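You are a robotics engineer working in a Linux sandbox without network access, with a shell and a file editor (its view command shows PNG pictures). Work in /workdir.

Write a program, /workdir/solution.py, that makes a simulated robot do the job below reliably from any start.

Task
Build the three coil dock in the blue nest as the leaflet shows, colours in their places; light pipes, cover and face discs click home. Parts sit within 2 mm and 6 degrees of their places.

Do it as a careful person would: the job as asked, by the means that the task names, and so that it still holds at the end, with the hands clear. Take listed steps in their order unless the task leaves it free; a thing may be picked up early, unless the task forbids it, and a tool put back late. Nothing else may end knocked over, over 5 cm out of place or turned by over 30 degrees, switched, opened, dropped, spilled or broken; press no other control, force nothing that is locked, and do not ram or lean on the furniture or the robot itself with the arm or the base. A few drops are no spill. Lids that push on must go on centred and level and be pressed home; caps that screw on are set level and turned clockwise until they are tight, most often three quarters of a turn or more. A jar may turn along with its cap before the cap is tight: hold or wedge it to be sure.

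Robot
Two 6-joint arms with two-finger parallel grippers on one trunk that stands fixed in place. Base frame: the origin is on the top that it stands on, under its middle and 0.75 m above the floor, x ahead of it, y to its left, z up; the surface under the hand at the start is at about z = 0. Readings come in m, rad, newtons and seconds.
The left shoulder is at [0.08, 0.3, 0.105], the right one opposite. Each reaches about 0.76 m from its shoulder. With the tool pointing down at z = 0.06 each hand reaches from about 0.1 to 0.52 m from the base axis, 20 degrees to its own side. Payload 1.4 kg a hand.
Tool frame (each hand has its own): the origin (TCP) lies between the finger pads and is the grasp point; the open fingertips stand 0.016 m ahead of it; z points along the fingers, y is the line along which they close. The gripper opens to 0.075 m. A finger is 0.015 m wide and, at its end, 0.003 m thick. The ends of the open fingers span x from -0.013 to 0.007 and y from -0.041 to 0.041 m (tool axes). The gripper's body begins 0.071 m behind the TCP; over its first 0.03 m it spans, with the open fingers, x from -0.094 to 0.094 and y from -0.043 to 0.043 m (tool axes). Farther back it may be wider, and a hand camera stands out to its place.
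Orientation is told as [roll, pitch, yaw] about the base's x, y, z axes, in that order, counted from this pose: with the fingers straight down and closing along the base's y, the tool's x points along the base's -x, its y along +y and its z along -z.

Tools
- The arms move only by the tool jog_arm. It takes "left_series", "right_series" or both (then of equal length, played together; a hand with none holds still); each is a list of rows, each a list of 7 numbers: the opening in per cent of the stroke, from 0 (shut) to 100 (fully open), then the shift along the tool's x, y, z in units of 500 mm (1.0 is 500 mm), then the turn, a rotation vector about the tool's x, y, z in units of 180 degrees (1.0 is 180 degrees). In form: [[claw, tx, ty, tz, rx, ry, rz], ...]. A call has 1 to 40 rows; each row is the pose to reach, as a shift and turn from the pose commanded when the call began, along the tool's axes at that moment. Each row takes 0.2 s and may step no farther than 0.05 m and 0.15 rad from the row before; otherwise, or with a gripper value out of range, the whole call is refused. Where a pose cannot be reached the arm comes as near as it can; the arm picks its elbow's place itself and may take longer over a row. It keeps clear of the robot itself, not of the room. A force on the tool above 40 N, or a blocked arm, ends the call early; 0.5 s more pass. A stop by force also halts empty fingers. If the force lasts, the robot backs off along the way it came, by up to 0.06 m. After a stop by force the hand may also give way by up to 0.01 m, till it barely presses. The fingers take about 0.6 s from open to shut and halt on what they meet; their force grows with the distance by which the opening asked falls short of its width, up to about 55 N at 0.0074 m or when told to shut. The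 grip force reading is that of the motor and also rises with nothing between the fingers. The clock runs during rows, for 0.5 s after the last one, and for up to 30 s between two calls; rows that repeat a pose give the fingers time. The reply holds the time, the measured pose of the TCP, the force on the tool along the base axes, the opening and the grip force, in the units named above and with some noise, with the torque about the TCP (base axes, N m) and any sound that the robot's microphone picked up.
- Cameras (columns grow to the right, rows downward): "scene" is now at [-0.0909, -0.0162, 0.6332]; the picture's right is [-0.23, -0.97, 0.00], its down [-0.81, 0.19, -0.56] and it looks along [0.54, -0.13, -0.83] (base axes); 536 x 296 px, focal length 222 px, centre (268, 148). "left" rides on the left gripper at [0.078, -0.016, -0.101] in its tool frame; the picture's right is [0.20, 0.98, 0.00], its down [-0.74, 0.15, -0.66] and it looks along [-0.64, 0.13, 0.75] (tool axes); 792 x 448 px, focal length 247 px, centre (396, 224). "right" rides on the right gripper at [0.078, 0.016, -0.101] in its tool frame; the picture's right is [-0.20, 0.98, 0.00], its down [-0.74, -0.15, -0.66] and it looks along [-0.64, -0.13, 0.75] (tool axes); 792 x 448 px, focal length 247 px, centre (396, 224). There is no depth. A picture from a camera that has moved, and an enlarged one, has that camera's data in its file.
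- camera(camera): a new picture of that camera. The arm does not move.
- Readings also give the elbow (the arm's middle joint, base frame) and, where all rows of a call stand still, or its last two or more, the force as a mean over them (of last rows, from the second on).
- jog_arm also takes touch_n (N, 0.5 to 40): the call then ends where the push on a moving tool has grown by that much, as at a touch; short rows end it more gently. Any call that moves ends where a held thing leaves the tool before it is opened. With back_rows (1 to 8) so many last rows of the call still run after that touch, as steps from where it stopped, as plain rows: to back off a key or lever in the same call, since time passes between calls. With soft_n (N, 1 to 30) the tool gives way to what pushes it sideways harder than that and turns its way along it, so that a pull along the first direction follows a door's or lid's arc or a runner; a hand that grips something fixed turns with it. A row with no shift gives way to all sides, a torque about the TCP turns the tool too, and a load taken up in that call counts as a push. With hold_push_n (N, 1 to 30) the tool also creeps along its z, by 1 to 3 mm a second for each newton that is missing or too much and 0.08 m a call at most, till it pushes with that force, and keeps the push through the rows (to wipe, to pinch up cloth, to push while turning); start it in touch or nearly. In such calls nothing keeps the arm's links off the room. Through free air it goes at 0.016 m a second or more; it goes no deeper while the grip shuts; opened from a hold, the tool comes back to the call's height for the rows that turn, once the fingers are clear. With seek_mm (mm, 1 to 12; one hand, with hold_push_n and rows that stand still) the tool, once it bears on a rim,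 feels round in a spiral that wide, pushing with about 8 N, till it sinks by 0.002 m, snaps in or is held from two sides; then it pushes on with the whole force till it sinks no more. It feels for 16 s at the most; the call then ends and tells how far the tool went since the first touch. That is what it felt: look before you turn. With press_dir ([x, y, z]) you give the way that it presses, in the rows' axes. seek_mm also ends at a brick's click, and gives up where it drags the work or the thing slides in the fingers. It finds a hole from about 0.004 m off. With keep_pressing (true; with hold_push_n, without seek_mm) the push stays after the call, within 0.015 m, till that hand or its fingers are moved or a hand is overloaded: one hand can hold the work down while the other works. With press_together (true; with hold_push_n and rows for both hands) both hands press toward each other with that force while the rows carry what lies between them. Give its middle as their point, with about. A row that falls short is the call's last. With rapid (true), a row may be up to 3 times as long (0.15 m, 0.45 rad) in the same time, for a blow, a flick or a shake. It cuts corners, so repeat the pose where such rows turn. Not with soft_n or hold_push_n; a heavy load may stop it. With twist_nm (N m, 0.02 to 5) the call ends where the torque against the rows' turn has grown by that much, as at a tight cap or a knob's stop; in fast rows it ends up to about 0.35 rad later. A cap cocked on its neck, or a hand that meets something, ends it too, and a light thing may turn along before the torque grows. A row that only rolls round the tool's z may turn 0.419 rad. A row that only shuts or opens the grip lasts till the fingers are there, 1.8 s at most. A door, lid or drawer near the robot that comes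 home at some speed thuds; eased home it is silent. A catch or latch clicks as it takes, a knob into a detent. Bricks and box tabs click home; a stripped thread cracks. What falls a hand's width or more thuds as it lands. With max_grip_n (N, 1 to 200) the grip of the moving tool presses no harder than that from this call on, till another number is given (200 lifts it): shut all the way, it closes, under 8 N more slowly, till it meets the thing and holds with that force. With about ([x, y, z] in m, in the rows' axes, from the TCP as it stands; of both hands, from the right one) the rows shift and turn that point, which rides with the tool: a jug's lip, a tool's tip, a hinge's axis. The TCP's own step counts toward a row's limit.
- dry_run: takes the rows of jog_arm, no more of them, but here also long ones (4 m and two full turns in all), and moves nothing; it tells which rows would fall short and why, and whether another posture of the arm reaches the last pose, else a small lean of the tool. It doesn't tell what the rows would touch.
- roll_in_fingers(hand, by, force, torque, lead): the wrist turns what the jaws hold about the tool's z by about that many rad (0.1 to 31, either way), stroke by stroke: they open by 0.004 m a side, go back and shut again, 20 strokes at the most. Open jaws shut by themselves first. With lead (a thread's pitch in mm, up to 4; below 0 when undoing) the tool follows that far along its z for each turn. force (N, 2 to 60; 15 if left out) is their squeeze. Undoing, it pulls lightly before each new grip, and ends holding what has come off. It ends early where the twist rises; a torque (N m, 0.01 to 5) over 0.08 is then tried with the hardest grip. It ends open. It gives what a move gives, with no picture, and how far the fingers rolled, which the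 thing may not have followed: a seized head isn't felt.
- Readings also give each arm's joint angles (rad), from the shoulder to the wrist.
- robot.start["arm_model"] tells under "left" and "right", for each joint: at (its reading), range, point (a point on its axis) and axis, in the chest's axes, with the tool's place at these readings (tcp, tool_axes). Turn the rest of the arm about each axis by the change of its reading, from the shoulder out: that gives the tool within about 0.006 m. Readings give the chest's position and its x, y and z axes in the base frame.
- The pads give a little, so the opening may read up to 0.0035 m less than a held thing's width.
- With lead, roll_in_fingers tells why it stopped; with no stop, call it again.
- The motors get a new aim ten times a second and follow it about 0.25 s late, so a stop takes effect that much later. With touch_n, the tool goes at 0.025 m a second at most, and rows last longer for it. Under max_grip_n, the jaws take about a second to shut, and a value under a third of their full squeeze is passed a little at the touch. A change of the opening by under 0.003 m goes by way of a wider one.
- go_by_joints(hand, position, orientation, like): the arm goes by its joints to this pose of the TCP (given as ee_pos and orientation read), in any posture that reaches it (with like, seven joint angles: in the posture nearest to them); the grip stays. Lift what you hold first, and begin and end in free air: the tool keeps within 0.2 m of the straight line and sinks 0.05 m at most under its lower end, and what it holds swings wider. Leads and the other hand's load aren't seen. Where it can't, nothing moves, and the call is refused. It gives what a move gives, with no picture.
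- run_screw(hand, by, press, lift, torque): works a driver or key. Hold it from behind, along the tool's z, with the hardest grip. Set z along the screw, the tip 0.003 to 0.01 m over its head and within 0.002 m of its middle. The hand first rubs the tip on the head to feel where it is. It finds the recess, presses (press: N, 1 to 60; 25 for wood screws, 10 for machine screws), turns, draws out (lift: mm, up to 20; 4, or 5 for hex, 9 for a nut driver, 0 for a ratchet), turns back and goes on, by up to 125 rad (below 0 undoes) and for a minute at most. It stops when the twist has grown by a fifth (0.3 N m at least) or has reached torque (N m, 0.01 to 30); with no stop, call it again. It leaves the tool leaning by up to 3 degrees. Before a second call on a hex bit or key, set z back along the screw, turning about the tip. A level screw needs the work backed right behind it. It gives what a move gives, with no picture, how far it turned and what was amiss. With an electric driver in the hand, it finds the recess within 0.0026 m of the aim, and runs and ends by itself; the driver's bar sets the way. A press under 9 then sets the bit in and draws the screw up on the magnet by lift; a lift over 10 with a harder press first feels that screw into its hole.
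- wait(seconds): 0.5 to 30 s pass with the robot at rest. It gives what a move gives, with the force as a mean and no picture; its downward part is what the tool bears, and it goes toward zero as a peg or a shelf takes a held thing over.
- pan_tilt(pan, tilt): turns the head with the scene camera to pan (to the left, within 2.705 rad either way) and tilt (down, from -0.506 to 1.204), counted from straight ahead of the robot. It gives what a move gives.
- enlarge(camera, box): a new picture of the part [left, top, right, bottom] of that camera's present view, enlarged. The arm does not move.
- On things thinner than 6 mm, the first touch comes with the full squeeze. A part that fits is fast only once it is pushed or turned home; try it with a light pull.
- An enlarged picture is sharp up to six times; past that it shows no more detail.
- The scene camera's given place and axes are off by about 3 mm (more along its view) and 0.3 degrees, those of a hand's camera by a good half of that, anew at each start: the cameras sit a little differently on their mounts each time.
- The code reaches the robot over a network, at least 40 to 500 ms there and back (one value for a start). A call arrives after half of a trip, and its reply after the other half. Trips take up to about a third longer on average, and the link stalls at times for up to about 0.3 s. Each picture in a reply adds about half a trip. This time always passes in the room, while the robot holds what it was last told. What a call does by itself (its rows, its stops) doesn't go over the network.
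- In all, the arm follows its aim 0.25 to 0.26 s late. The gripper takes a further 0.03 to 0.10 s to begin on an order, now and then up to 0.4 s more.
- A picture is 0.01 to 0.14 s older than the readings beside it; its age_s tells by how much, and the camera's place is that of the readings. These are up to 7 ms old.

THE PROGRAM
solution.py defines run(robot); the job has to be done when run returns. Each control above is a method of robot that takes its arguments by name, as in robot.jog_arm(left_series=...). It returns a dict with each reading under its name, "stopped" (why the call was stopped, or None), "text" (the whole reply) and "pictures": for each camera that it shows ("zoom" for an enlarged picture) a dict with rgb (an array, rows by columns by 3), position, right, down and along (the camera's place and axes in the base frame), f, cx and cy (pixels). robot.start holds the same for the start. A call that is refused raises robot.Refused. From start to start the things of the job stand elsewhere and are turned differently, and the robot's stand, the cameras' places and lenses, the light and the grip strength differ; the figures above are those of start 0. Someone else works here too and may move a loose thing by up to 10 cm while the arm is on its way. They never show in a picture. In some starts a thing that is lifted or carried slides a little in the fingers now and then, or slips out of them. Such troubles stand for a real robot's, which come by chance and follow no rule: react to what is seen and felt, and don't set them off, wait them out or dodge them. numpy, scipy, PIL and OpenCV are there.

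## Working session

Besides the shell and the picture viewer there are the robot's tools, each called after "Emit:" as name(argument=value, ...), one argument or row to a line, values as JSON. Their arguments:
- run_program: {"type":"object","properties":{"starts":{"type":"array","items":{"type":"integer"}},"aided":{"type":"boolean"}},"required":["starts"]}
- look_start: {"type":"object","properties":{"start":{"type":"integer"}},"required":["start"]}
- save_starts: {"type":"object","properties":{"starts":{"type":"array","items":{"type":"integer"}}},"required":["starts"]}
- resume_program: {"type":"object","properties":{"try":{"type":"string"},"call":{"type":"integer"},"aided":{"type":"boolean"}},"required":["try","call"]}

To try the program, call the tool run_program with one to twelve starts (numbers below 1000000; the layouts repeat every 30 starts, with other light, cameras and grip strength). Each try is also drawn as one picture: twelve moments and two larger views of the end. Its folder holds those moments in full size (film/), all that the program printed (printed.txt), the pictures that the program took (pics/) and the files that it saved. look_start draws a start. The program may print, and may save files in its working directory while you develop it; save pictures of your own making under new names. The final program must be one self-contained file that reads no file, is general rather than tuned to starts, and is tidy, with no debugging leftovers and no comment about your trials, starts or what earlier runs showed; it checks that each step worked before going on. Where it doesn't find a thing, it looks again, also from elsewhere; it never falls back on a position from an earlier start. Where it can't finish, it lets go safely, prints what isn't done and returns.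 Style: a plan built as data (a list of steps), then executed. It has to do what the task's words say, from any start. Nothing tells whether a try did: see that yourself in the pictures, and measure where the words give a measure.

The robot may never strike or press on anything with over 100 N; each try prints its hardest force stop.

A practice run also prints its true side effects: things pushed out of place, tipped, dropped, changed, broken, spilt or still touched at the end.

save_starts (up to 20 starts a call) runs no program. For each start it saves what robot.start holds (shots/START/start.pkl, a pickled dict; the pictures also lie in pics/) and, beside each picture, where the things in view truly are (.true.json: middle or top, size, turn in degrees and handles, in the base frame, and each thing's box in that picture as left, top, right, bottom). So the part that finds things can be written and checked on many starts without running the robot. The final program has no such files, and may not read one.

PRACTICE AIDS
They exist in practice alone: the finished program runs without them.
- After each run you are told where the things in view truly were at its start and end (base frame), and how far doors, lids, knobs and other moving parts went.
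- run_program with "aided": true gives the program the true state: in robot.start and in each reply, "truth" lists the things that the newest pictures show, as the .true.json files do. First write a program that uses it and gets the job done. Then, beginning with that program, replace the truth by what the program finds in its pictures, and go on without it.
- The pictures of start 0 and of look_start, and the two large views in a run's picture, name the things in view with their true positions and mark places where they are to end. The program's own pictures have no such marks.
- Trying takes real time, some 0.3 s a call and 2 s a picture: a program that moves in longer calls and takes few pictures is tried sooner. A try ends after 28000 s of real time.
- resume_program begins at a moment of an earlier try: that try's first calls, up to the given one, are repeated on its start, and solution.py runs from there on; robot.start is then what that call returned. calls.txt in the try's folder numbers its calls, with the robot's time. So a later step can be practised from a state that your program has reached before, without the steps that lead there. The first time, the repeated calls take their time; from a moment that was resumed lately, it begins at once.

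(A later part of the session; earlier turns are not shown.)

```bash
cd /workdir && cat src/80_work.py
```

```text
# ---------------------------------------------------------------- the work

ATTEMPTS = 8
HANDY = 6
PUSHES = 3, 5, 7, 9
FLUSH = 1.5 * MM
SEATED = spread_of(0.7 * DEG, 0.7 * DEG, 0.4 * MM, 0.7 * MM)
UNSEATED = spread_of(6 * DEG, 3 * DEG, 2 * MM, 4 * MM)
SLID = np.diag(np.square([1 * DEG, 7 * DEG, 3 * DEG, 3 * MM, 0.5 * MM, 3 * MM]))


def misfit(kind, seat, place):
    """How far a part is from its seat at its worst end: sideways, and in height."""
    step = step_between(twin(seat, place, kind.period), place)
    length, width = np.array(kind.size[:2]) * MM
    return (np.linalg.norm(step[3:5]) + abs(step[2]) * length,
            abs(step[5]) + np.hypot(step[0] * width, step[1] * length))


class Builder(Scene):
    """Carries out the steps of the plan."""

    def __init__(self, robot):
        super().__init__(robot)
        self.clicking = []

    @property
    def all_clicked(self):
        """Whether every clicking part up to the present step has been heard to go home and stay."""
        return self.link.clicks >= len(self.clicking)

    # ---- taking and leaving a part

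    def see_held(self, arm, pictures=None):
        """Finds out how the part lies in the fingers; it may have slid."""
        thing = arm.held
        carry = carry_steps(thing.pose)
        doubt = carry @ SLID @ carry.T
        if not (pictures and self.sight(arm, pictures, thing, doubt)
                or self.look(arm, thing, 4 * MM, doubt) or self.look(arm, thing, 12 * MM, 5 * doubt)):
            raise Trouble(f"the {thing.kind.name} is not seen in the fingers")

    def approach(self, carry):
        """Brings the open hand over a part and looks. Tells whether it lies as the plan had it."""
        arm, thing, kind = carry.arm, carry.thing, carry.thing.kind
        self.find_bearings(arm)
        arm.opening = min(STROKE, carry.grip.width * MM + 2 * SPARE + 0.02)
        self.go(arm, drawn_back(carry.source @ carry.grasp, hover_of(thing, carry.grip)))
        if not self.look(arm, thing, 15 * MM, PUSHED, least=0.7):
            self.lose(thing)
            raise Trouble(f"the {kind.name} is not where it was seen")
        if kind.long:
            self.tell_ends(arm, thing)
        off = step_between(carry.source, twin(thing.pose, carry.source, kind.period))
        return np.abs(off[:3]).max() < 4 * DEG and np.abs(off[3:]).max() < 12 * MM

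    def take(self, carry):
        arm, grip, thing, kind = carry.arm, carry.grip, carry.thing, carry.thing.kind
        hover, opening = hover_of(thing, grip), min(STROKE, grip.width * MM + 2 * SPARE)

        def tool_at(height):
            return drawn_back(twin(thing.pose, carry.source, kind.period) @ carry.grasp, height)

        arm.opening = opening
        for height, margin in ((hover - 17 * MM, 5 * MM), (1.5 * MM if grip.push else 0, 3 * MM)):
            arm.line(tool_at(height), 5 * MM)
            if not self.look(arm, thing, margin):
                self.lose(thing)
                raise Trouble(f"the {kind.name} has moved")
        for tolerance in (1 * MM, 1.5 * MM, 1.5 * MM):
            if np.linalg.norm((arm.tool - tool_at(0))[:3, 3]) > tolerance and not grip.push:
                arm.line(tool_at(0))
        if grip.push:
            arm.line(tool_at(0), free=False, push=grip.push)
        if (arm.tool - tool_at(0))[2, 3] > 2.5 * MM:
            raise Trouble(f"the fingers do not get down beside the {kind.name}")
        arm.set_opening(0, max_grip_n=kind.squeeze)
        if not arm.closed_on(grip):
            arm.set_opening(opening)
            self.belief.loosen(thing, PUSHED / 4)
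            raise Trouble(f"the fingers did not close on the {kind.name}")
        self.attach(arm, thing, grip)
        arm.rise(hover)
        self.see_held(arm)

    def attach(self, arm, thing, grip):
        """The part now rides with the tool, centred and squared by the fingers."""
        terms = [(thing, np.eye(6)), (arm, arm.pull(thing.pose))]
        held = inverse(arm.tool) @ thing.pose
        middle = (grip.x * MM, 0, (max(grip.tips, 0) + grip.top) / 2 * MM)
        held[1, 3] -= apply(held, middle)[1]
        thing.pose, thing.holder, arm.held, arm.grip = held, arm, thing, grip
        self.belief.renew(thing, spread_of(1 * DEG, 1.5 * DEG, 0.6 * MM, 0.4 * MM), terms)

    def let_go(self, arm):
        """Opens the fingers a little and lifts them over the part."""
        thing, place = arm.held, arm.held.place
        self.belief.renew(thing, spread_of(1 * DEG, 1 * DEG, 1 * MM, 1 * MM),
                          [(thing, np.eye(6)), (arm, -arm.pull(place))])
        thing.pose, thing.holder, arm.held = place, None, None
        arm.set_opening(arm.grip.width * MM + 8 * MM)
        arm.rise(hover_of(thing, arm.grip) - 6 * MM)

    def set_down(self, arm, tool):
        """Stands the part on the bench, about where it would be with the tool in that pose."""
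        def landing():
            place = tool @ arm.held.pose
            return level(*place[:2, 3], max(0, -arm.grip.tips) * MM, yaw_of(place)) @ inverse(arm.held.pose)

        self.go(arm, drawn_back(landing(), 20 * MM))
        self.see_held(arm)
        arm.line(landing(), 3 * MM, free=False, push=4)
        self.let_go(arm)

    def set_aside(self, arm):
        """Stands the part on a free spot of the bench that the arm can reach as it holds it."""
        thing, grasp = arm.held, inverse(arm.held.pose)
        for spot in self.free_spots(thing.kind, thing.place[:3, 3]):
            frames = [spot @ level(0, 0, 0, yaw) for yaw in np.arange(0, WHOLE, thing.kind.period or 15 * DEG)]
            costs = [self.room.stance_cost(arm, thing, above(frame, max(0, 1 - arm.grip.tips) * MM), arm.grip,
                                           grasp, 25 * MM) for frame in frames]
            if min(costs) < 4:
                return self.set_down(arm, frames[np.argmin(costs)] @ grasp)
        raise Trouble(f"there is no room to put the {thing.kind.name} down")

    # ---- bringing a part to its seat

    def seat_of(self, step):
        return self.dock.pose @ level(step.x * MM, 0, (NEST_TOP + step.z) * MM)

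    def clearance(self, step):
        """How high over its seat a part is clear of its guides and of the dock."""
        over_all = self.dock.shape.bounds[1, 2] - (NEST_TOP + step.z) * MM
        return max(step.kind.entry * MM, over_all if step.kind.long else 0)

    def relay(self, thing, target, rise):
        """A carry to a spot on the bench from which a part can be brought on to the target."""
        options, tried = [], []
        for spot in self.free_spots(thing.kind, 0.6 * target[:3, 3] + 0.4 * thing.pose[:3, 3]):
            if any(np.abs(step_between(spot, other) / np.repeat([0.4, 0.06], 3)).max() < 1 for other in tried):
                continue
            tried.append(spot)
            first = self.room.carry(thing, thing.pose, spot, 25 * MM, PITCHES)
            onward = first and self.room.carry(thing, spot, target, rise)
            if onward:
                options.append(first._replace(cost=first.cost + onward.cost + 2))
            if len(options) > 2 or len(tried) > 40:
                break
        return cheapest(options)

    def choose(self, things, target, rise):
        """The best carry of one of the things: to the bench, if none to the target is handy."""
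        best = cheapest(self.room.carry(thing, thing.pose, target, rise) for thing in things)
        for thing in things:
            if best is None or best.cost > HANDY:
                best = cheapest([best, self.relay(thing, target, rise)])
        return best

    def fetch(self, step):
        """Takes up a part for the step, and gives the carry that brings it to its seat."""
        kind, target = step.kind, above(self.seat_of(step), step.kind.drop * MM)
        rise = self.clearance(step) + 14 * MM
        if self.missing()[kind]:
            self.survey()
        things = [thing for thing in self.all_of(kind) if self.on_dock(thing.pose)] or self.all_of(kind)
        for _ in range(5):
            if (carry := self.choose(things, target, rise)) is None:
                for thing in things:
                    arm = self.watch(thing.pose[:3, 3])
                    if not (arm and self.look(arm, thing, 15 * MM, PUSHED, least=0.7)):
                        self.lose(thing)
                raise Trouble(f"no {kind.name} is found that an arm can bring")
            things = [carry.thing]
            if self.approach(carry):
                self.take(carry)
                if self.on_dock(carry.target):
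                    return carry
                self.set_down(carry.arm, carry.target @ carry.grasp)
        raise Trouble(f"the {kind.name} does not lie still")

    # ---- seating a part

    def see_dock(self, arm):
        """One picture of the dock, and of the part in the hand, to learn where the dock is."""
        length = np.linspace(-0.155, 0.155, 32)
        points = apply(self.dock.pose, [(x, y, 0.015) for x in length for y in (-0.045, 0.045)])
        local = apply(inverse(arm.camera), points)
        shown = (local[:, 2] > 0.05) & (np.abs(local[:, :2]) < local[:, 2:] * (0.95, 0.55)).all(1)
        hidden = arm.held and arm.held.kind.long
        for _ in range(2):
            pictures = [arm.picture(None if hidden else np.vstack([points[shown], arm.tool[:3, 3]]))]
            if self.sight(arm, pictures, self.dock):
                return pictures
        raise Trouble("the dock is not seen clearly")

    def insert(self, step, carry, nudge):
        """Lines the part up over its seat and lowers it in, with a nudge. Tells whether it is home."""
        arm, thing, kind = carry.arm, carry.thing, step.kind
        clear, drop = self.clearance(step), kind.drop * MM

        def seat():
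            return twin(self.seat_of(step), carry.target @ carry.grasp @ thing.pose, kind.period)

        def tool_at(height):
            return above(seat(), height) @ inverse(thing.pose)

        def look():
            self.see_held(arm, self.see_dock(arm))
            return misfit(kind, seat(), thing.place)

        if thing.place[2, 3] > seat()[2, 3] + clear + 8 * MM or not self.on_dock(thing.place):
            if kind in (BOARD, COVER):
                self.peep(arm, tool_at(clear + 14 * MM))
            self.go(arm, tool_at(clear + 14 * MM))
            look()
        arm.line(tool_at(clear + 4 * MM), 4 * MM)
        for turn_of in range(5):
            if look()[0] < 0.6 * MM + 0.002 * kind.size[0] * MM and (turn_of or clear <= kind.entry * MM):
                break
            arm.line(tool_at((kind.entry + 3) * MM), 4 * MM)
        depth, clicks = max(drop, min(kind.entry - 5, 0.55 * kind.entry) * MM), self.link.clicks
        arm.line(shifted(tool_at(depth), nudge), 2 * MM, free=False)
        if depth > drop + 3 * MM and look()[1] > (depth + kind.entry * MM) / 2:
            return False
        for push in PUSHES if kind.spots else [0 if drop else 3]:
            if self.link.clicks <= clicks:
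                arm.line(shifted(tool_at(drop), nudge), 3 * MM, free=False, push=push)
        if self.link.clicks > clicks:
            return True
        aside, high = look()
        return aside < 2.5 * MM and high < drop + (4 if kind.spots or kind.entry > 8 else 2.2) * MM

    def peep(self, arm, tool):
        """Stops beside the dock on the way in, while the part in the hand does not yet hide it."""
        for side in sorted((-1, 1), key=lambda side: side * tool[:3, 1] @ self.dock.pose[:3, 1] * SIDE[arm.name]):
            beside = shifted(tool, side * 0.06 * self.dock.pose[:3, 1])
            if self.room.reach(arm, beside) is not None:
                self.go(arm, beside)
                self.see_dock(arm)
                return

    def press(self, step, x):
        """Presses lightly with the shut fingers on a spot of a part in the dock, until it clicks."""
        kind, seat = step.kind, self.seat_of(step)
        thing = next((thing for thing in self.all_of(kind) if self.on_dock(thing.pose)), Thing(kind, seat))
        grip, options = Grip(0, kind.size[2], kind.size[2] + 0.5, x), []
        for arm, pitch, yaw in itertools.product(self.arms, UPRIGHT, np.arange(0, WHOLE, 30 * DEG)):
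            grasp = grasp_pose(grip, yaw, pitch)
            options.append((self.room.stance_cost(arm, thing, seat, grip, grasp, 25 * MM) + 5 * pitch ** 2
                            + 0.5 * np.linalg.norm(arm.tool[:3, 3] - seat[:3, 3]), arm, grasp))
        cost, arm, grasp = min(options, key=lambda option: option[0])
        if cost < np.inf:
            self.find_bearings(arm)
            arm.opening = 0
            self.go(arm, above(seat, 15 * MM) @ grasp)
            self.see_dock(arm)
            arm.line(above(self.seat_of(step), 4 * MM) @ grasp, 4 * MM)
            for push in PUSHES:
                if not self.all_clicked:
                    arm.line(self.seat_of(step) @ grasp, 2 * MM, free=False, push=push)
            arm.rise(25 * MM)

    def secure(self, step, thing):
        """While a click is owing, presses on the clicking parts, the newest first."""
        for earlier in 2 * self.clicking[::-1]:
            for x in earlier.kind.spots:
                if not self.all_clicked:
                    self.press(earlier, x)
        if not self.all_clicked:
            arm = self.watch(thing.pose[:3, 3])
            if step.kind.spots and not (arm and self.check(arm, step, thing) < FLUSH):
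                raise Trouble(f"the {step.kind.name} has not clicked home")
            print(f"A click was not heard with the {step.kind.name}, though all was pressed again.")
            self.link.clicks = len(self.clicking)

    def check(self, arm, step, thing, least=0.55):
        """Makes sure by eye that the part lies in its seat. Gives how high it stands."""
        kind = thing.kind
        thing.pose = twin(self.seat_of(step), thing.pose, kind.period)
        self.belief.renew(thing, SEATED, [(self.dock, carry_steps(inverse(self.dock.pose) @ thing.pose))])
        self.see_dock(arm)
        if not self.look(arm, thing, 5 * MM, UNSEATED, least):
            self.lose(thing)
            raise Trouble(f"the {kind.name} is not seen in its place")
        aside, high = misfit(kind, self.seat_of(step), thing.pose)
        limit = (4 if kind.spots else 2.2 + 0.008 * kind.size[0]) * MM
        if not (kind.spots and self.all_clicked) and (aside > 2 * MM or high > limit):
            raise Trouble(f"the {kind.name} does not sit right")
        return high

    def review(self, step):
        """After trouble at the dock: the part, if a fresh look finds it in its seat after all."""
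        kind, seat = step.kind, self.seat_of(step)
        things = [thing for thing in self.all_of(kind) if misfit(kind, seat, thing.pose)[0] < 0.02]
        lost = any(k is kind and np.linalg.norm(point - seat[:3, 3]) < 0.08 for _, k, point in self.hints)
        if not (things or lost) or not (arm := self.watch(seat[:3, 3])):
            return None
        if not things:
            things = [Thing(kind, seat)]
            self.things += things
        try:
            high = self.check(arm, step, things[0], FAIR)
        except Trouble:
            return None
        return things[0] if high < FLUSH or self.all_clicked else None

    def place(self, step):
        """Brings a part and seats it. If it catches, it is nudged toward its seat the next time."""
        carry, nudge = self.fetch(step), np.zeros(3)
        for _ in range(4):
            if self.insert(step, carry, nudge):
                self.let_go(carry.arm)
                self.check(carry.arm, step, carry.thing)
                return carry.thing
            lack = (self.seat_of(step) - carry.thing.place)[:3, 3] * (1, 1, 0)
            nudge = np.clip(nudge + 0.6 * lack, -1.5 * MM, 1.5 * MM)
        raise Trouble(f"the {step.kind.name} does not go in")

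    def fit(self, step):
        """Does one step of the plan. The part then counts as a piece of the dock."""
        self.clicking = [earlier for earlier in PLAN[:PLAN.index(step) + 1] if earlier.kind.spots]
        thing = self.review(step) or self.place(step)
        for arm in self.arms:
            if (lacking := self.dock.shape.bounds[1, 2] + 0.025 - arm.tool[2, 3]) > 0:
                arm.rise(lacking)
        self.secure(step, thing)
        self.forget(thing)
        self.wanted[step.kind] -= 1
        self.room.spurned.clear()
        self.dock.shape.add(thing.shape, step.x, NEST_TOP + step.z, edges=step.kind is not SINK)

    # ---- going through the plan

    def recover(self):
        """After some trouble, gets both hands clear and empty."""
        self.link.call("wait", seconds=0.5)
        for arm in self.arms:
            if arm.held and not arm.closed_on(arm.grip):
                self.lose(arm.held)
                arm.set_opening(arm.grip.width * MM + SPARE)
            if arm.tool[2, 3] < 0.12:
                self.room.spurned.append(arm.tool)
                arm.rise(30 * MM)
            if arm.held:
                self.set_aside(arm)

    def persist(self, job, *arguments):
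        """Does a job, beginning it again after any trouble."""
        for attempt in range(ATTEMPTS):
            try:
                if attempt:
                    self.recover()
                return job(*arguments)
            except Trouble as trouble:
                print(f"Trouble: {trouble}.")
        raise Trouble(f"gave up after {ATTEMPTS} attempts")

    def prepare(self):
        for arm in self.arms:
            if not arm.calibrated and not arm.calibrate():
                raise Trouble(f"the {arm.name} hand's camera does not see its fingers")
        self.survey()
        self.dock.shape = nest_shape()

    def withdraw(self):
        self.recover()
        for arm in self.arms:
            self.park(arm)


def run(robot):
    builder, done = Builder(robot), 0
    try:
        builder.persist(builder.prepare)
        for step in PLAN:
            builder.persist(builder.fit, step)
            done += 1
    except Trouble as trouble:
        print(f"Stopped: {trouble}.")
    try:
        builder.persist(builder.withdraw)
    except Trouble:
        print("The hands could not be withdrawn.")
    left = ", ".join(step.kind.name for step in PLAN[done:])
    print(f"Not fitted: {left}." if left else "The dock is built.")
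```

```bash
cd /workdir && cat src/00_head.py src/27_plan.py src/30_arm.py src/40_belief.py
```

```text
"""Builds the three coil dock in the blue nest, in the order of its leaflet.

The head camera maps the bench. Every grasp and every placing is then aimed with the hand's own
camera, by fitting the known outline of the part, and of what it goes on, to enlarged pictures.
Lengths are in metres, except in the drawings of the parts, which are in millimetres.
"""
import itertools
from collections import Counter, namedtuple
from contextlib import suppress
from dataclasses import dataclass
from functools import lru_cache

import cv2
import numpy as np
from scipy import ndimage
from scipy.spatial import ConvexHull
from scipy.spatial.transform import Rotation

MM = 1e-3
DEG = np.pi / 180
UP = np.array([0.0, 0.0, 1.0])


class Trouble(Exception):
    """A step did not work out as it should."""


# ---------------------------------------------------------------- poses

def turn(vector):
    return cv2.Rodrigues(np.asarray(vector, float))[0]


def turn_x(angle):
    return turn([angle, 0, 0])


def turn_y(angle):
    return turn([0, angle, 0])


def turn_z(angle):
    return turn([0, 0, angle])


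def turn_vector(rotation):
    return Rotation.from_matrix(rotation).as_rotvec()


def pose(rotation=None, position=(0, 0, 0)):
    out = np.eye(4)
    out[:3, 3] = position
    if rotation is not None:
        out[:3, :3] = rotation
    return out


def inverse(a):
    return pose(a[:3, :3].T, -a[:3, :3].T @ a[:3, 3])


def apply(a, points):
    return np.asarray(points) @ a[:3, :3].T + a[:3, 3]


def moved(a, step):
    """Pose a after a turn step[:3] and a shift step[3:], both in its own axes."""
    return a @ pose(turn(step[:3]), step[3:])


def step_between(a, b):
    d = inverse(a) @ b
    return np.r_[turn_vector(d[:3, :3]), d[:3, 3]]


def shifted(a, shift):
    return pose(a[:3, :3], a[:3, 3] + shift)


def drawn_back(tool, distance):
    """The tool's pose so far straight up, or back along itself if it leans far."""
    return shifted(tool, distance * (UP if -tool[2, 2] > np.cos(26 * DEG) else -tool[:3, 2]))


def level(x, y, z=0.0, yaw=0.0):
    return pose(turn_z(yaw), (x, y, z))


def yaw_of(a):
    return np.arctan2(a[1, 0], a[0, 0])


def angle_between(u, v):
    return np.arctan2(np.linalg.norm(np.cross(u, v)), np.dot(u, v))


def wrapped(angle, period=2 * np.pi):
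    return (angle + period / 2) % period - period / 2


def skew(v):
    return np.array([[0, -v[2], v[1]], [v[2], 0, -v[0]], [-v[1], v[0], 0]])


def carry_steps(a):
    """Matrix that takes a small step of frame X to the same motion as a step of frame X @ a."""
    back = a[:3, :3].T
    return np.block([[back, np.zeros((3, 3))], [-back @ skew(a[:3, 3]), back]])



# ---------------------------------------------------------------- the parts and the plan

@dataclass(frozen=True)
class Grip:
    """Where the fingers take a part (millimetres), and at what yaws: any, or else those given.

    A flat part on the bench is taken with the fingertips pushed down on the bench.
    """
    width: float
    tips: float
    top: float
    x: float = 0.0
    yaws: tuple = tuple(range(0, 360, 15))
    push: float = 0.0


@dataclass(frozen=True, eq=False)
class Kind:
    """A sort of thing: half its length and width, and its height, in millimetres.

    Period is the turn that maps it onto itself, zero for round parts. It may lie on a rack of the
    height shelf. Its best grip comes first. Its guides begin at the height entry above its place;
    it is let go at drop. A part that clicks home has spots (along x) on which it may be pressed.
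    """
    name: str
    shape: Shape
    looks: tuple
    size: tuple
    period: float = 0.0
    grips: tuple = ()
    entry: float = 0.0
    drop: float = 0.0
    shelf: float = 0.0
    spots: tuple = ()
    squeeze: float = 20.0

    @property
    def long(self):
        return self.size[0] > 100


def circles(z, *radii):
    return np.vstack([circle(radius, z, 10) for radius in radii])


def border(length, width, z):
    return np.vstack([lattice(np.linspace(-length, length, 9), (-width, width), [z]),
                      lattice((-length, length), np.linspace(-width, width, 7), [z])])


def coil(colour, paint, radius):
    looks = (Patch(paint, 0.5, circles(4, 6.2)), Patch(Paint.ORANGE, 0.6, circles(4, radius / 2 + 2.5)),
             Patch(paint, 0.3, circles(4, radius - 1.5)))
    grips = Grip(2 * radius, -1.5, 4), Grip(2 * radius, 0.3, 4, push=3)
    return Kind(colour + " coil", coil_shape(radius), looks, (radius, radius, 4), 0, grips,
                entry=6.3, drop=2, shelf=15)


def face(colour, paint):
    looks = (Patch(paint, 1, circle(2, 11, 3)), Patch(paint, 0.95, circles(11, 4, 7, 12, 22)),
             lacks(paint, 0.7, circles(8, 33)))
    return Kind(colour + " face disc", face_shape(paint is Paint.BLACK), looks, (26, 26, 11), 0,
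                (Grip(52, 4.7, 8),), entry=6, spots=(0,))


WHOLE = 2 * np.pi
ACROSS, ALONG = (0, 180), (90, 270)
LEAFLET = Kind("leaflet", leaflet_shape(), (
    Patch(Paint.WHITE, 0.6, np.array([leaflet_point(y, 8) for y in range(-20, 21, 10)])),
    lacks(Paint.WHITE, 0.6, lattice([-12], range(-200, 201, 50), [0])),
    Patch(Paint.WHITE, 0.7, np.array([leaflet_point(*p) for p in lattice(range(-208, 209, 52), (8, 50, 100))])),
    lacks(Paint.WHITE, 0.6, np.array([leaflet_point(*p) for p in lattice((-226, 226), (10, 40, 70, 100))]))),
    (200, 213, 263), WHOLE)
NEST = Kind("nest", nest_shape(), (
    Patch(Paint.BLUE, 0.1, circles(10, 40)),
    Patch(Paint.BLUE, 0.5, border(134, 40, 10)),
    lacks(Paint.BLUE, 0.8, border(162, 52, 8)),
    Patch(Paint.BLUE, 0.6, lattice([148], range(-25, 26, 10), [10]))),
    (155, 45, 14), WHOLE)
FLOOR = Kind("floor", floor_shape(), (
    Patch(Paint.SLATE, 0.5, circles(8, 15)),
    Patch(Paint.ORANGE, 0.5, lattice((-123, -112), (-15, 0, 15), [11.6])),
    Patch(Paint.SLATE, 0.6, lattice((-90, -55, -15, 20, 58, 95, 125), (-19, 19), [8])),
    lacks(Paint.SLATE, 0.4, border(143, 37, 3))),
    (135, 29, 32), WHOLE, (Grip(7.8, 16, 30, x=2),), entry=4, shelf=7, squeeze=40)
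BOARD = Kind("board", board_shape(), (
    Patch(Paint.GREEN, 0.6, circles(1.6, 14)),
    Patch(Paint.BLACK, 0.3, np.vstack([circle(6, 7.7, 4, x) for x in SOCKETS])),
    Patch(Paint.GREEN, 0.55, border(122, 18, 1.6)),
    lacks(Paint.GREEN, 0.8, border(137, 31, 1.6)),
    Patch(Paint.WHITE, 0, border(14.5, 14.5, 5) + (FAN_PLACE, 0, 0))),
    (130, 24.5, 8), WHOLE, (Grip(49, -5, 1.6, yaws=ACROSS), Grip(14.4, 3.2, 7.7, x=-35)),
    entry=20, shelf=14)
FAN = Kind("fan", fan_shape(), (
    Patch(Paint.ORANGE, 0.7, circle(1.5, 12.5, 4)),
    Patch(Paint.BLACK, 0.7, border(10, 10, 13)),
    lacks(Paint.BLACK, 0.25, border(16, 16, 8))),
    (13, 13, 13), WHOLE / 4, (Grip(26, 6.5, 13, yaws=ACROSS + ALONG),), entry=4.5, squeeze=35)
PIPE = Kind("light pipe", pipe_shape(), (
    Patch(Paint.WHITE, 0.75, circle(1.7, 24, 4)),
    Patch(Paint.GLASS, 0.6, lattice([0], [0], range(4, 15, 2))),
    lacks(Paint.WHITE, 0.5, circles(24, 8.5)),
    Patch(Paint.BENCH, 0.25, circles(24, 10, 14))),
    (5, 5, 24), 0, (Grip(10, 10, 22), Grip(10, 16, 22)), entry=6.1, spots=(0,), squeeze=35)
SINK = Kind("heat sink", sink_shape(), (
    Patch(Paint.WHITE, 0.8, circles(10, 8)),
    lacks(Paint.WHITE, 0.5, circle(1, 10, 4)),
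    lacks(Paint.WHITE, 0.6, circles(8, 23))),
    (17, 17, 10), 0, (Grip(34, 3, 10),), entry=18.3)
FERRITE = Kind("ferrite", disc_shape(21.9, 0.2, 1.8, bore=4.35), (
    Patch(Paint.BLACK, 0.9, circles(2, 10)),
    Patch(Paint.BLACK, 0.9, circles(2, 18)),
    lacks(Paint.BLACK, 0.7, circles(2, 26))),
    (22, 22, 2), 0, (Grip(44, -4, 2), Grip(44, 0.3, 2, push=3)), entry=8.3, shelf=15.3)
COVER = Kind("cover", cover_shape(), (
    Patch(Paint.WHITE, 0.4, circles(33, 26)),
    lacks(Paint.WHITE, 0.8, lattice(POSTS, (-10, 10), [33])),
    Patch(Paint.WHITE, 0.8, lattice((-97, -35, 39, 105, 125), (-22, -14, 14, 22), [33])),
    lacks(Paint.SNOW, 0, lattice((-120, -114, -108), range(-15, 16, 5), [33])),
    lacks(Paint.WHITE, 0.3, border(142, 36, 33))),
    (135, 29, 33), WHOLE, (Grip(58, 16, 33, yaws=ACROSS), *(Grip(32, 25, 33, x, ALONG) for x in SOCKETS[:2])),
    entry=11, spots=(-114, 127), squeeze=35)
COILS = coil("blue", Paint.BLUE, 21.4), coil("yellow", Paint.YELLOW, 18), coil("red", Paint.RED, 14.35)
FACES = face("black", Paint.BLACK), face("grey", Paint.GREY), face("pink", Paint.PINK)

# A step puts a part x along the dock from its middle, and z above the nest's plate (millimetres).
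Step = namedtuple("Step", "kind x z")
PLAN = [
    Step(FLOOR, 0, 0),
    Step(BOARD, 0, 12.1),
    Step(FAN, FAN_PLACE, 13.7),
    *(Step(PIPE, x, 13.7) for x in SOCKETS),
    *(Step(SINK, x, 13.7) for x in POSTS),
    *(Step(FERRITE, x, 23.7) for x in POSTS),
    *(Step(kind, x, 25.7) for kind, x in zip(COILS, POSTS)),
    Step(COVER, 0, 3),
    *(Step(kind, x, 31) for kind, x in zip(FACES, POSTS)),
]

# ---------------------------------------------------------------- the arms' kinematics

HANDS = ("left", "right")
SIDE = {"left": 1, "right": -1}
TOOL_DOWN = np.diag([-1.0, 1.0, -1.0])
UPPER_ARM, FOREARM, FOREARM_BEND, WRIST = 0.264, 0.2522, 0.2402, 0.074
WRIST_TO_TOOL = np.array([0.044, 0.0, 0.1664])
JOINT_LOW = np.array([-2.583, -1.535, 0.035, -1.535, 0.035, -2.059])
JOINT_HIGH = np.array([3.019, 2.059, 3.054, 1.535, 3.106, 2.059])


def column(hand):
    return np.array([0.06, 0.3 * SIDE[hand], 0.105])


def linkage(hand, q):
    """The tool's pose, and each joint's axis and a point on it."""
    side = SIDE[hand]
    forearm = FOREARM * np.array([-np.sin(FOREARM_BEND), 0, np.cos(FOREARM_BEND)])
    chain = [(column(hand), (0, 0, -side), q[0]), ((0.02, 0, 0), (0, 1, 0), q[1]),
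             ((0, 0, UPPER_ARM), (0, 1, 0), q[2]), (forearm, (0, 1, 0), q[3] - np.pi),
             ((0, 0, -WRIST), (side, 0, 0), q[4] - np.pi / 2), ((0, 0, 0), (0, 0, side), q[5])]
    frame, axes, points = np.eye(4), [], []
    for offset, axis, angle in chain:
        frame = frame @ pose(turn(angle * np.array(axis, float)), offset)
        axes.append(frame[:3, :3] @ axis)
        points.append(frame[:3, 3])
    return frame @ pose(TOOL_DOWN) @ pose(None, WRIST_TO_TOOL), np.array(axes), np.array(points)


def forward(hand, q):
    return linkage(hand, q)[0]


def joints_for(hand, tool):
    """Joint angles for a tool pose, elbow up; None if the arm is too short."""
    side, rotation = SIDE[hand], tool[:3, :3]
    wrist = tool[:3, 3] - rotation @ WRIST_TO_TOOL - column(hand)
    bearing = np.arctan2(wrist[1], wrist[0])
    local = turn_z(-bearing) @ rotation
    swing, pitch = np.arcsin(local[1, 2]), np.arctan2(-local[0, 2], -local[2, 2])
    roll = yaw_of((turn_y(pitch) @ turn_x(swing) @ TOOL_DOWN).T @ local)
    out = np.hypot(wrist[0], wrist[1]) - 0.02 + WRIST * np.sin(pitch)
    rise = wrist[2] + WRIST * np.cos(pitch)
    cosine = (out ** 2 + rise ** 2 - UPPER_ARM ** 2 - FOREARM ** 2) / (2 * UPPER_ARM * FOREARM)
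    if abs(cosine) > 1:
        return None
    bend = np.arccos(cosine)
    shoulder = np.arctan2(out, rise) - np.arctan2(FOREARM * np.sin(bend), UPPER_ARM + FOREARM * cosine)
    elbow = bend + FOREARM_BEND
    return np.array([-side * bearing, shoulder, elbow, pitch + np.pi - shoulder - elbow,
                     np.pi / 2 + side * swing, -side * roll])


def read_pose(reply, hand):
    rotation = Rotation.from_euler("xyz", reply[hand + "_orientation"]).as_matrix()
    return pose(rotation @ TOOL_DOWN, reply[hand + "_ee_pos"])



# ---------------------------------------------------------------- what is known, and how well

class Belief:
    """A Kalman filter over the errors of the arms, of the head and of the things' poses.

    Terms are (item, matrix) pairs: the sum of each item's error times its matrix.
    """

    def __init__(self):
        self.slots, self.spread = {}, np.zeros((0, 0))

    def matrix(self, terms, rows=6):
        out = np.zeros((rows, len(self.spread)))
        for item, matrix in terms:
            out[:, self.slots[item]] += matrix
        return out

    def spread_of(self, terms):
        matrix = self.matrix(terms)
        return matrix @ self.spread @ matrix.T

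    def renew(self, item, spread, terms=()):
        """From now on the item's error is the terms, and a fresh error of that spread."""
        if item not in self.slots:
            self.slots[item] = slice(len(self.spread), len(self.spread) + len(spread))
            self.spread = np.pad(self.spread, (0, len(spread)))
        slot, matrix = self.slots[item], self.matrix(terms, len(spread))
        shared = matrix @ self.spread
        self.spread[slot], self.spread[:, slot] = shared, shared.T
        self.spread[slot, slot] = shared @ matrix.T + spread

    def forget(self, item):
        gone = np.arange(len(self.spread))[self.slots.pop(item)]
        self.spread = np.delete(np.delete(self.spread, gone, 0), gone, 1)
        for other, slot in self.slots.items():
            if slot.start > gone[0]:
                self.slots[other] = slice(slot.start - len(gone), slot.stop - len(gone))

    def loosen(self, item, spread):
        self.renew(item, spread, [(item, np.eye(len(spread)))])

    def learn(self, terms, spread, fit):
        """Takes in a fit of what the terms stand for, made with that spread as its prior."""
        gain = np.linalg.solve(spread, self.matrix(terms) @ self.spread).T
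        left = np.linalg.inv(np.linalg.inv(spread) + fit.information)
        self.spread -= gain @ (spread - left) @ gain.T
        self.spread = (self.spread + self.spread.T) / 2
        step = gain @ fit.step
        for item, slot in self.slots.items():
            item.correct(step[slot])


class Thing:
    """Something on the bench. While an arm holds it, its pose is in that tool's frame."""

    def __init__(self, kind, where):
        self.kind, self.shape, self.pose, self.holder = kind, kind.shape, where, None

    @property
    def place(self):
        return self.holder.tool @ self.pose if self.holder else self.pose

    def correct(self, step):
        self.pose = moved(self.pose, step)


def twin(where, near, period):
    """The pose that looks like where, given the period, and is turned most like near."""
    off = yaw_of(inverse(where) @ near)
    return where @ level(0, 0, 0, off - wrapped(off, period) if period else off)
```

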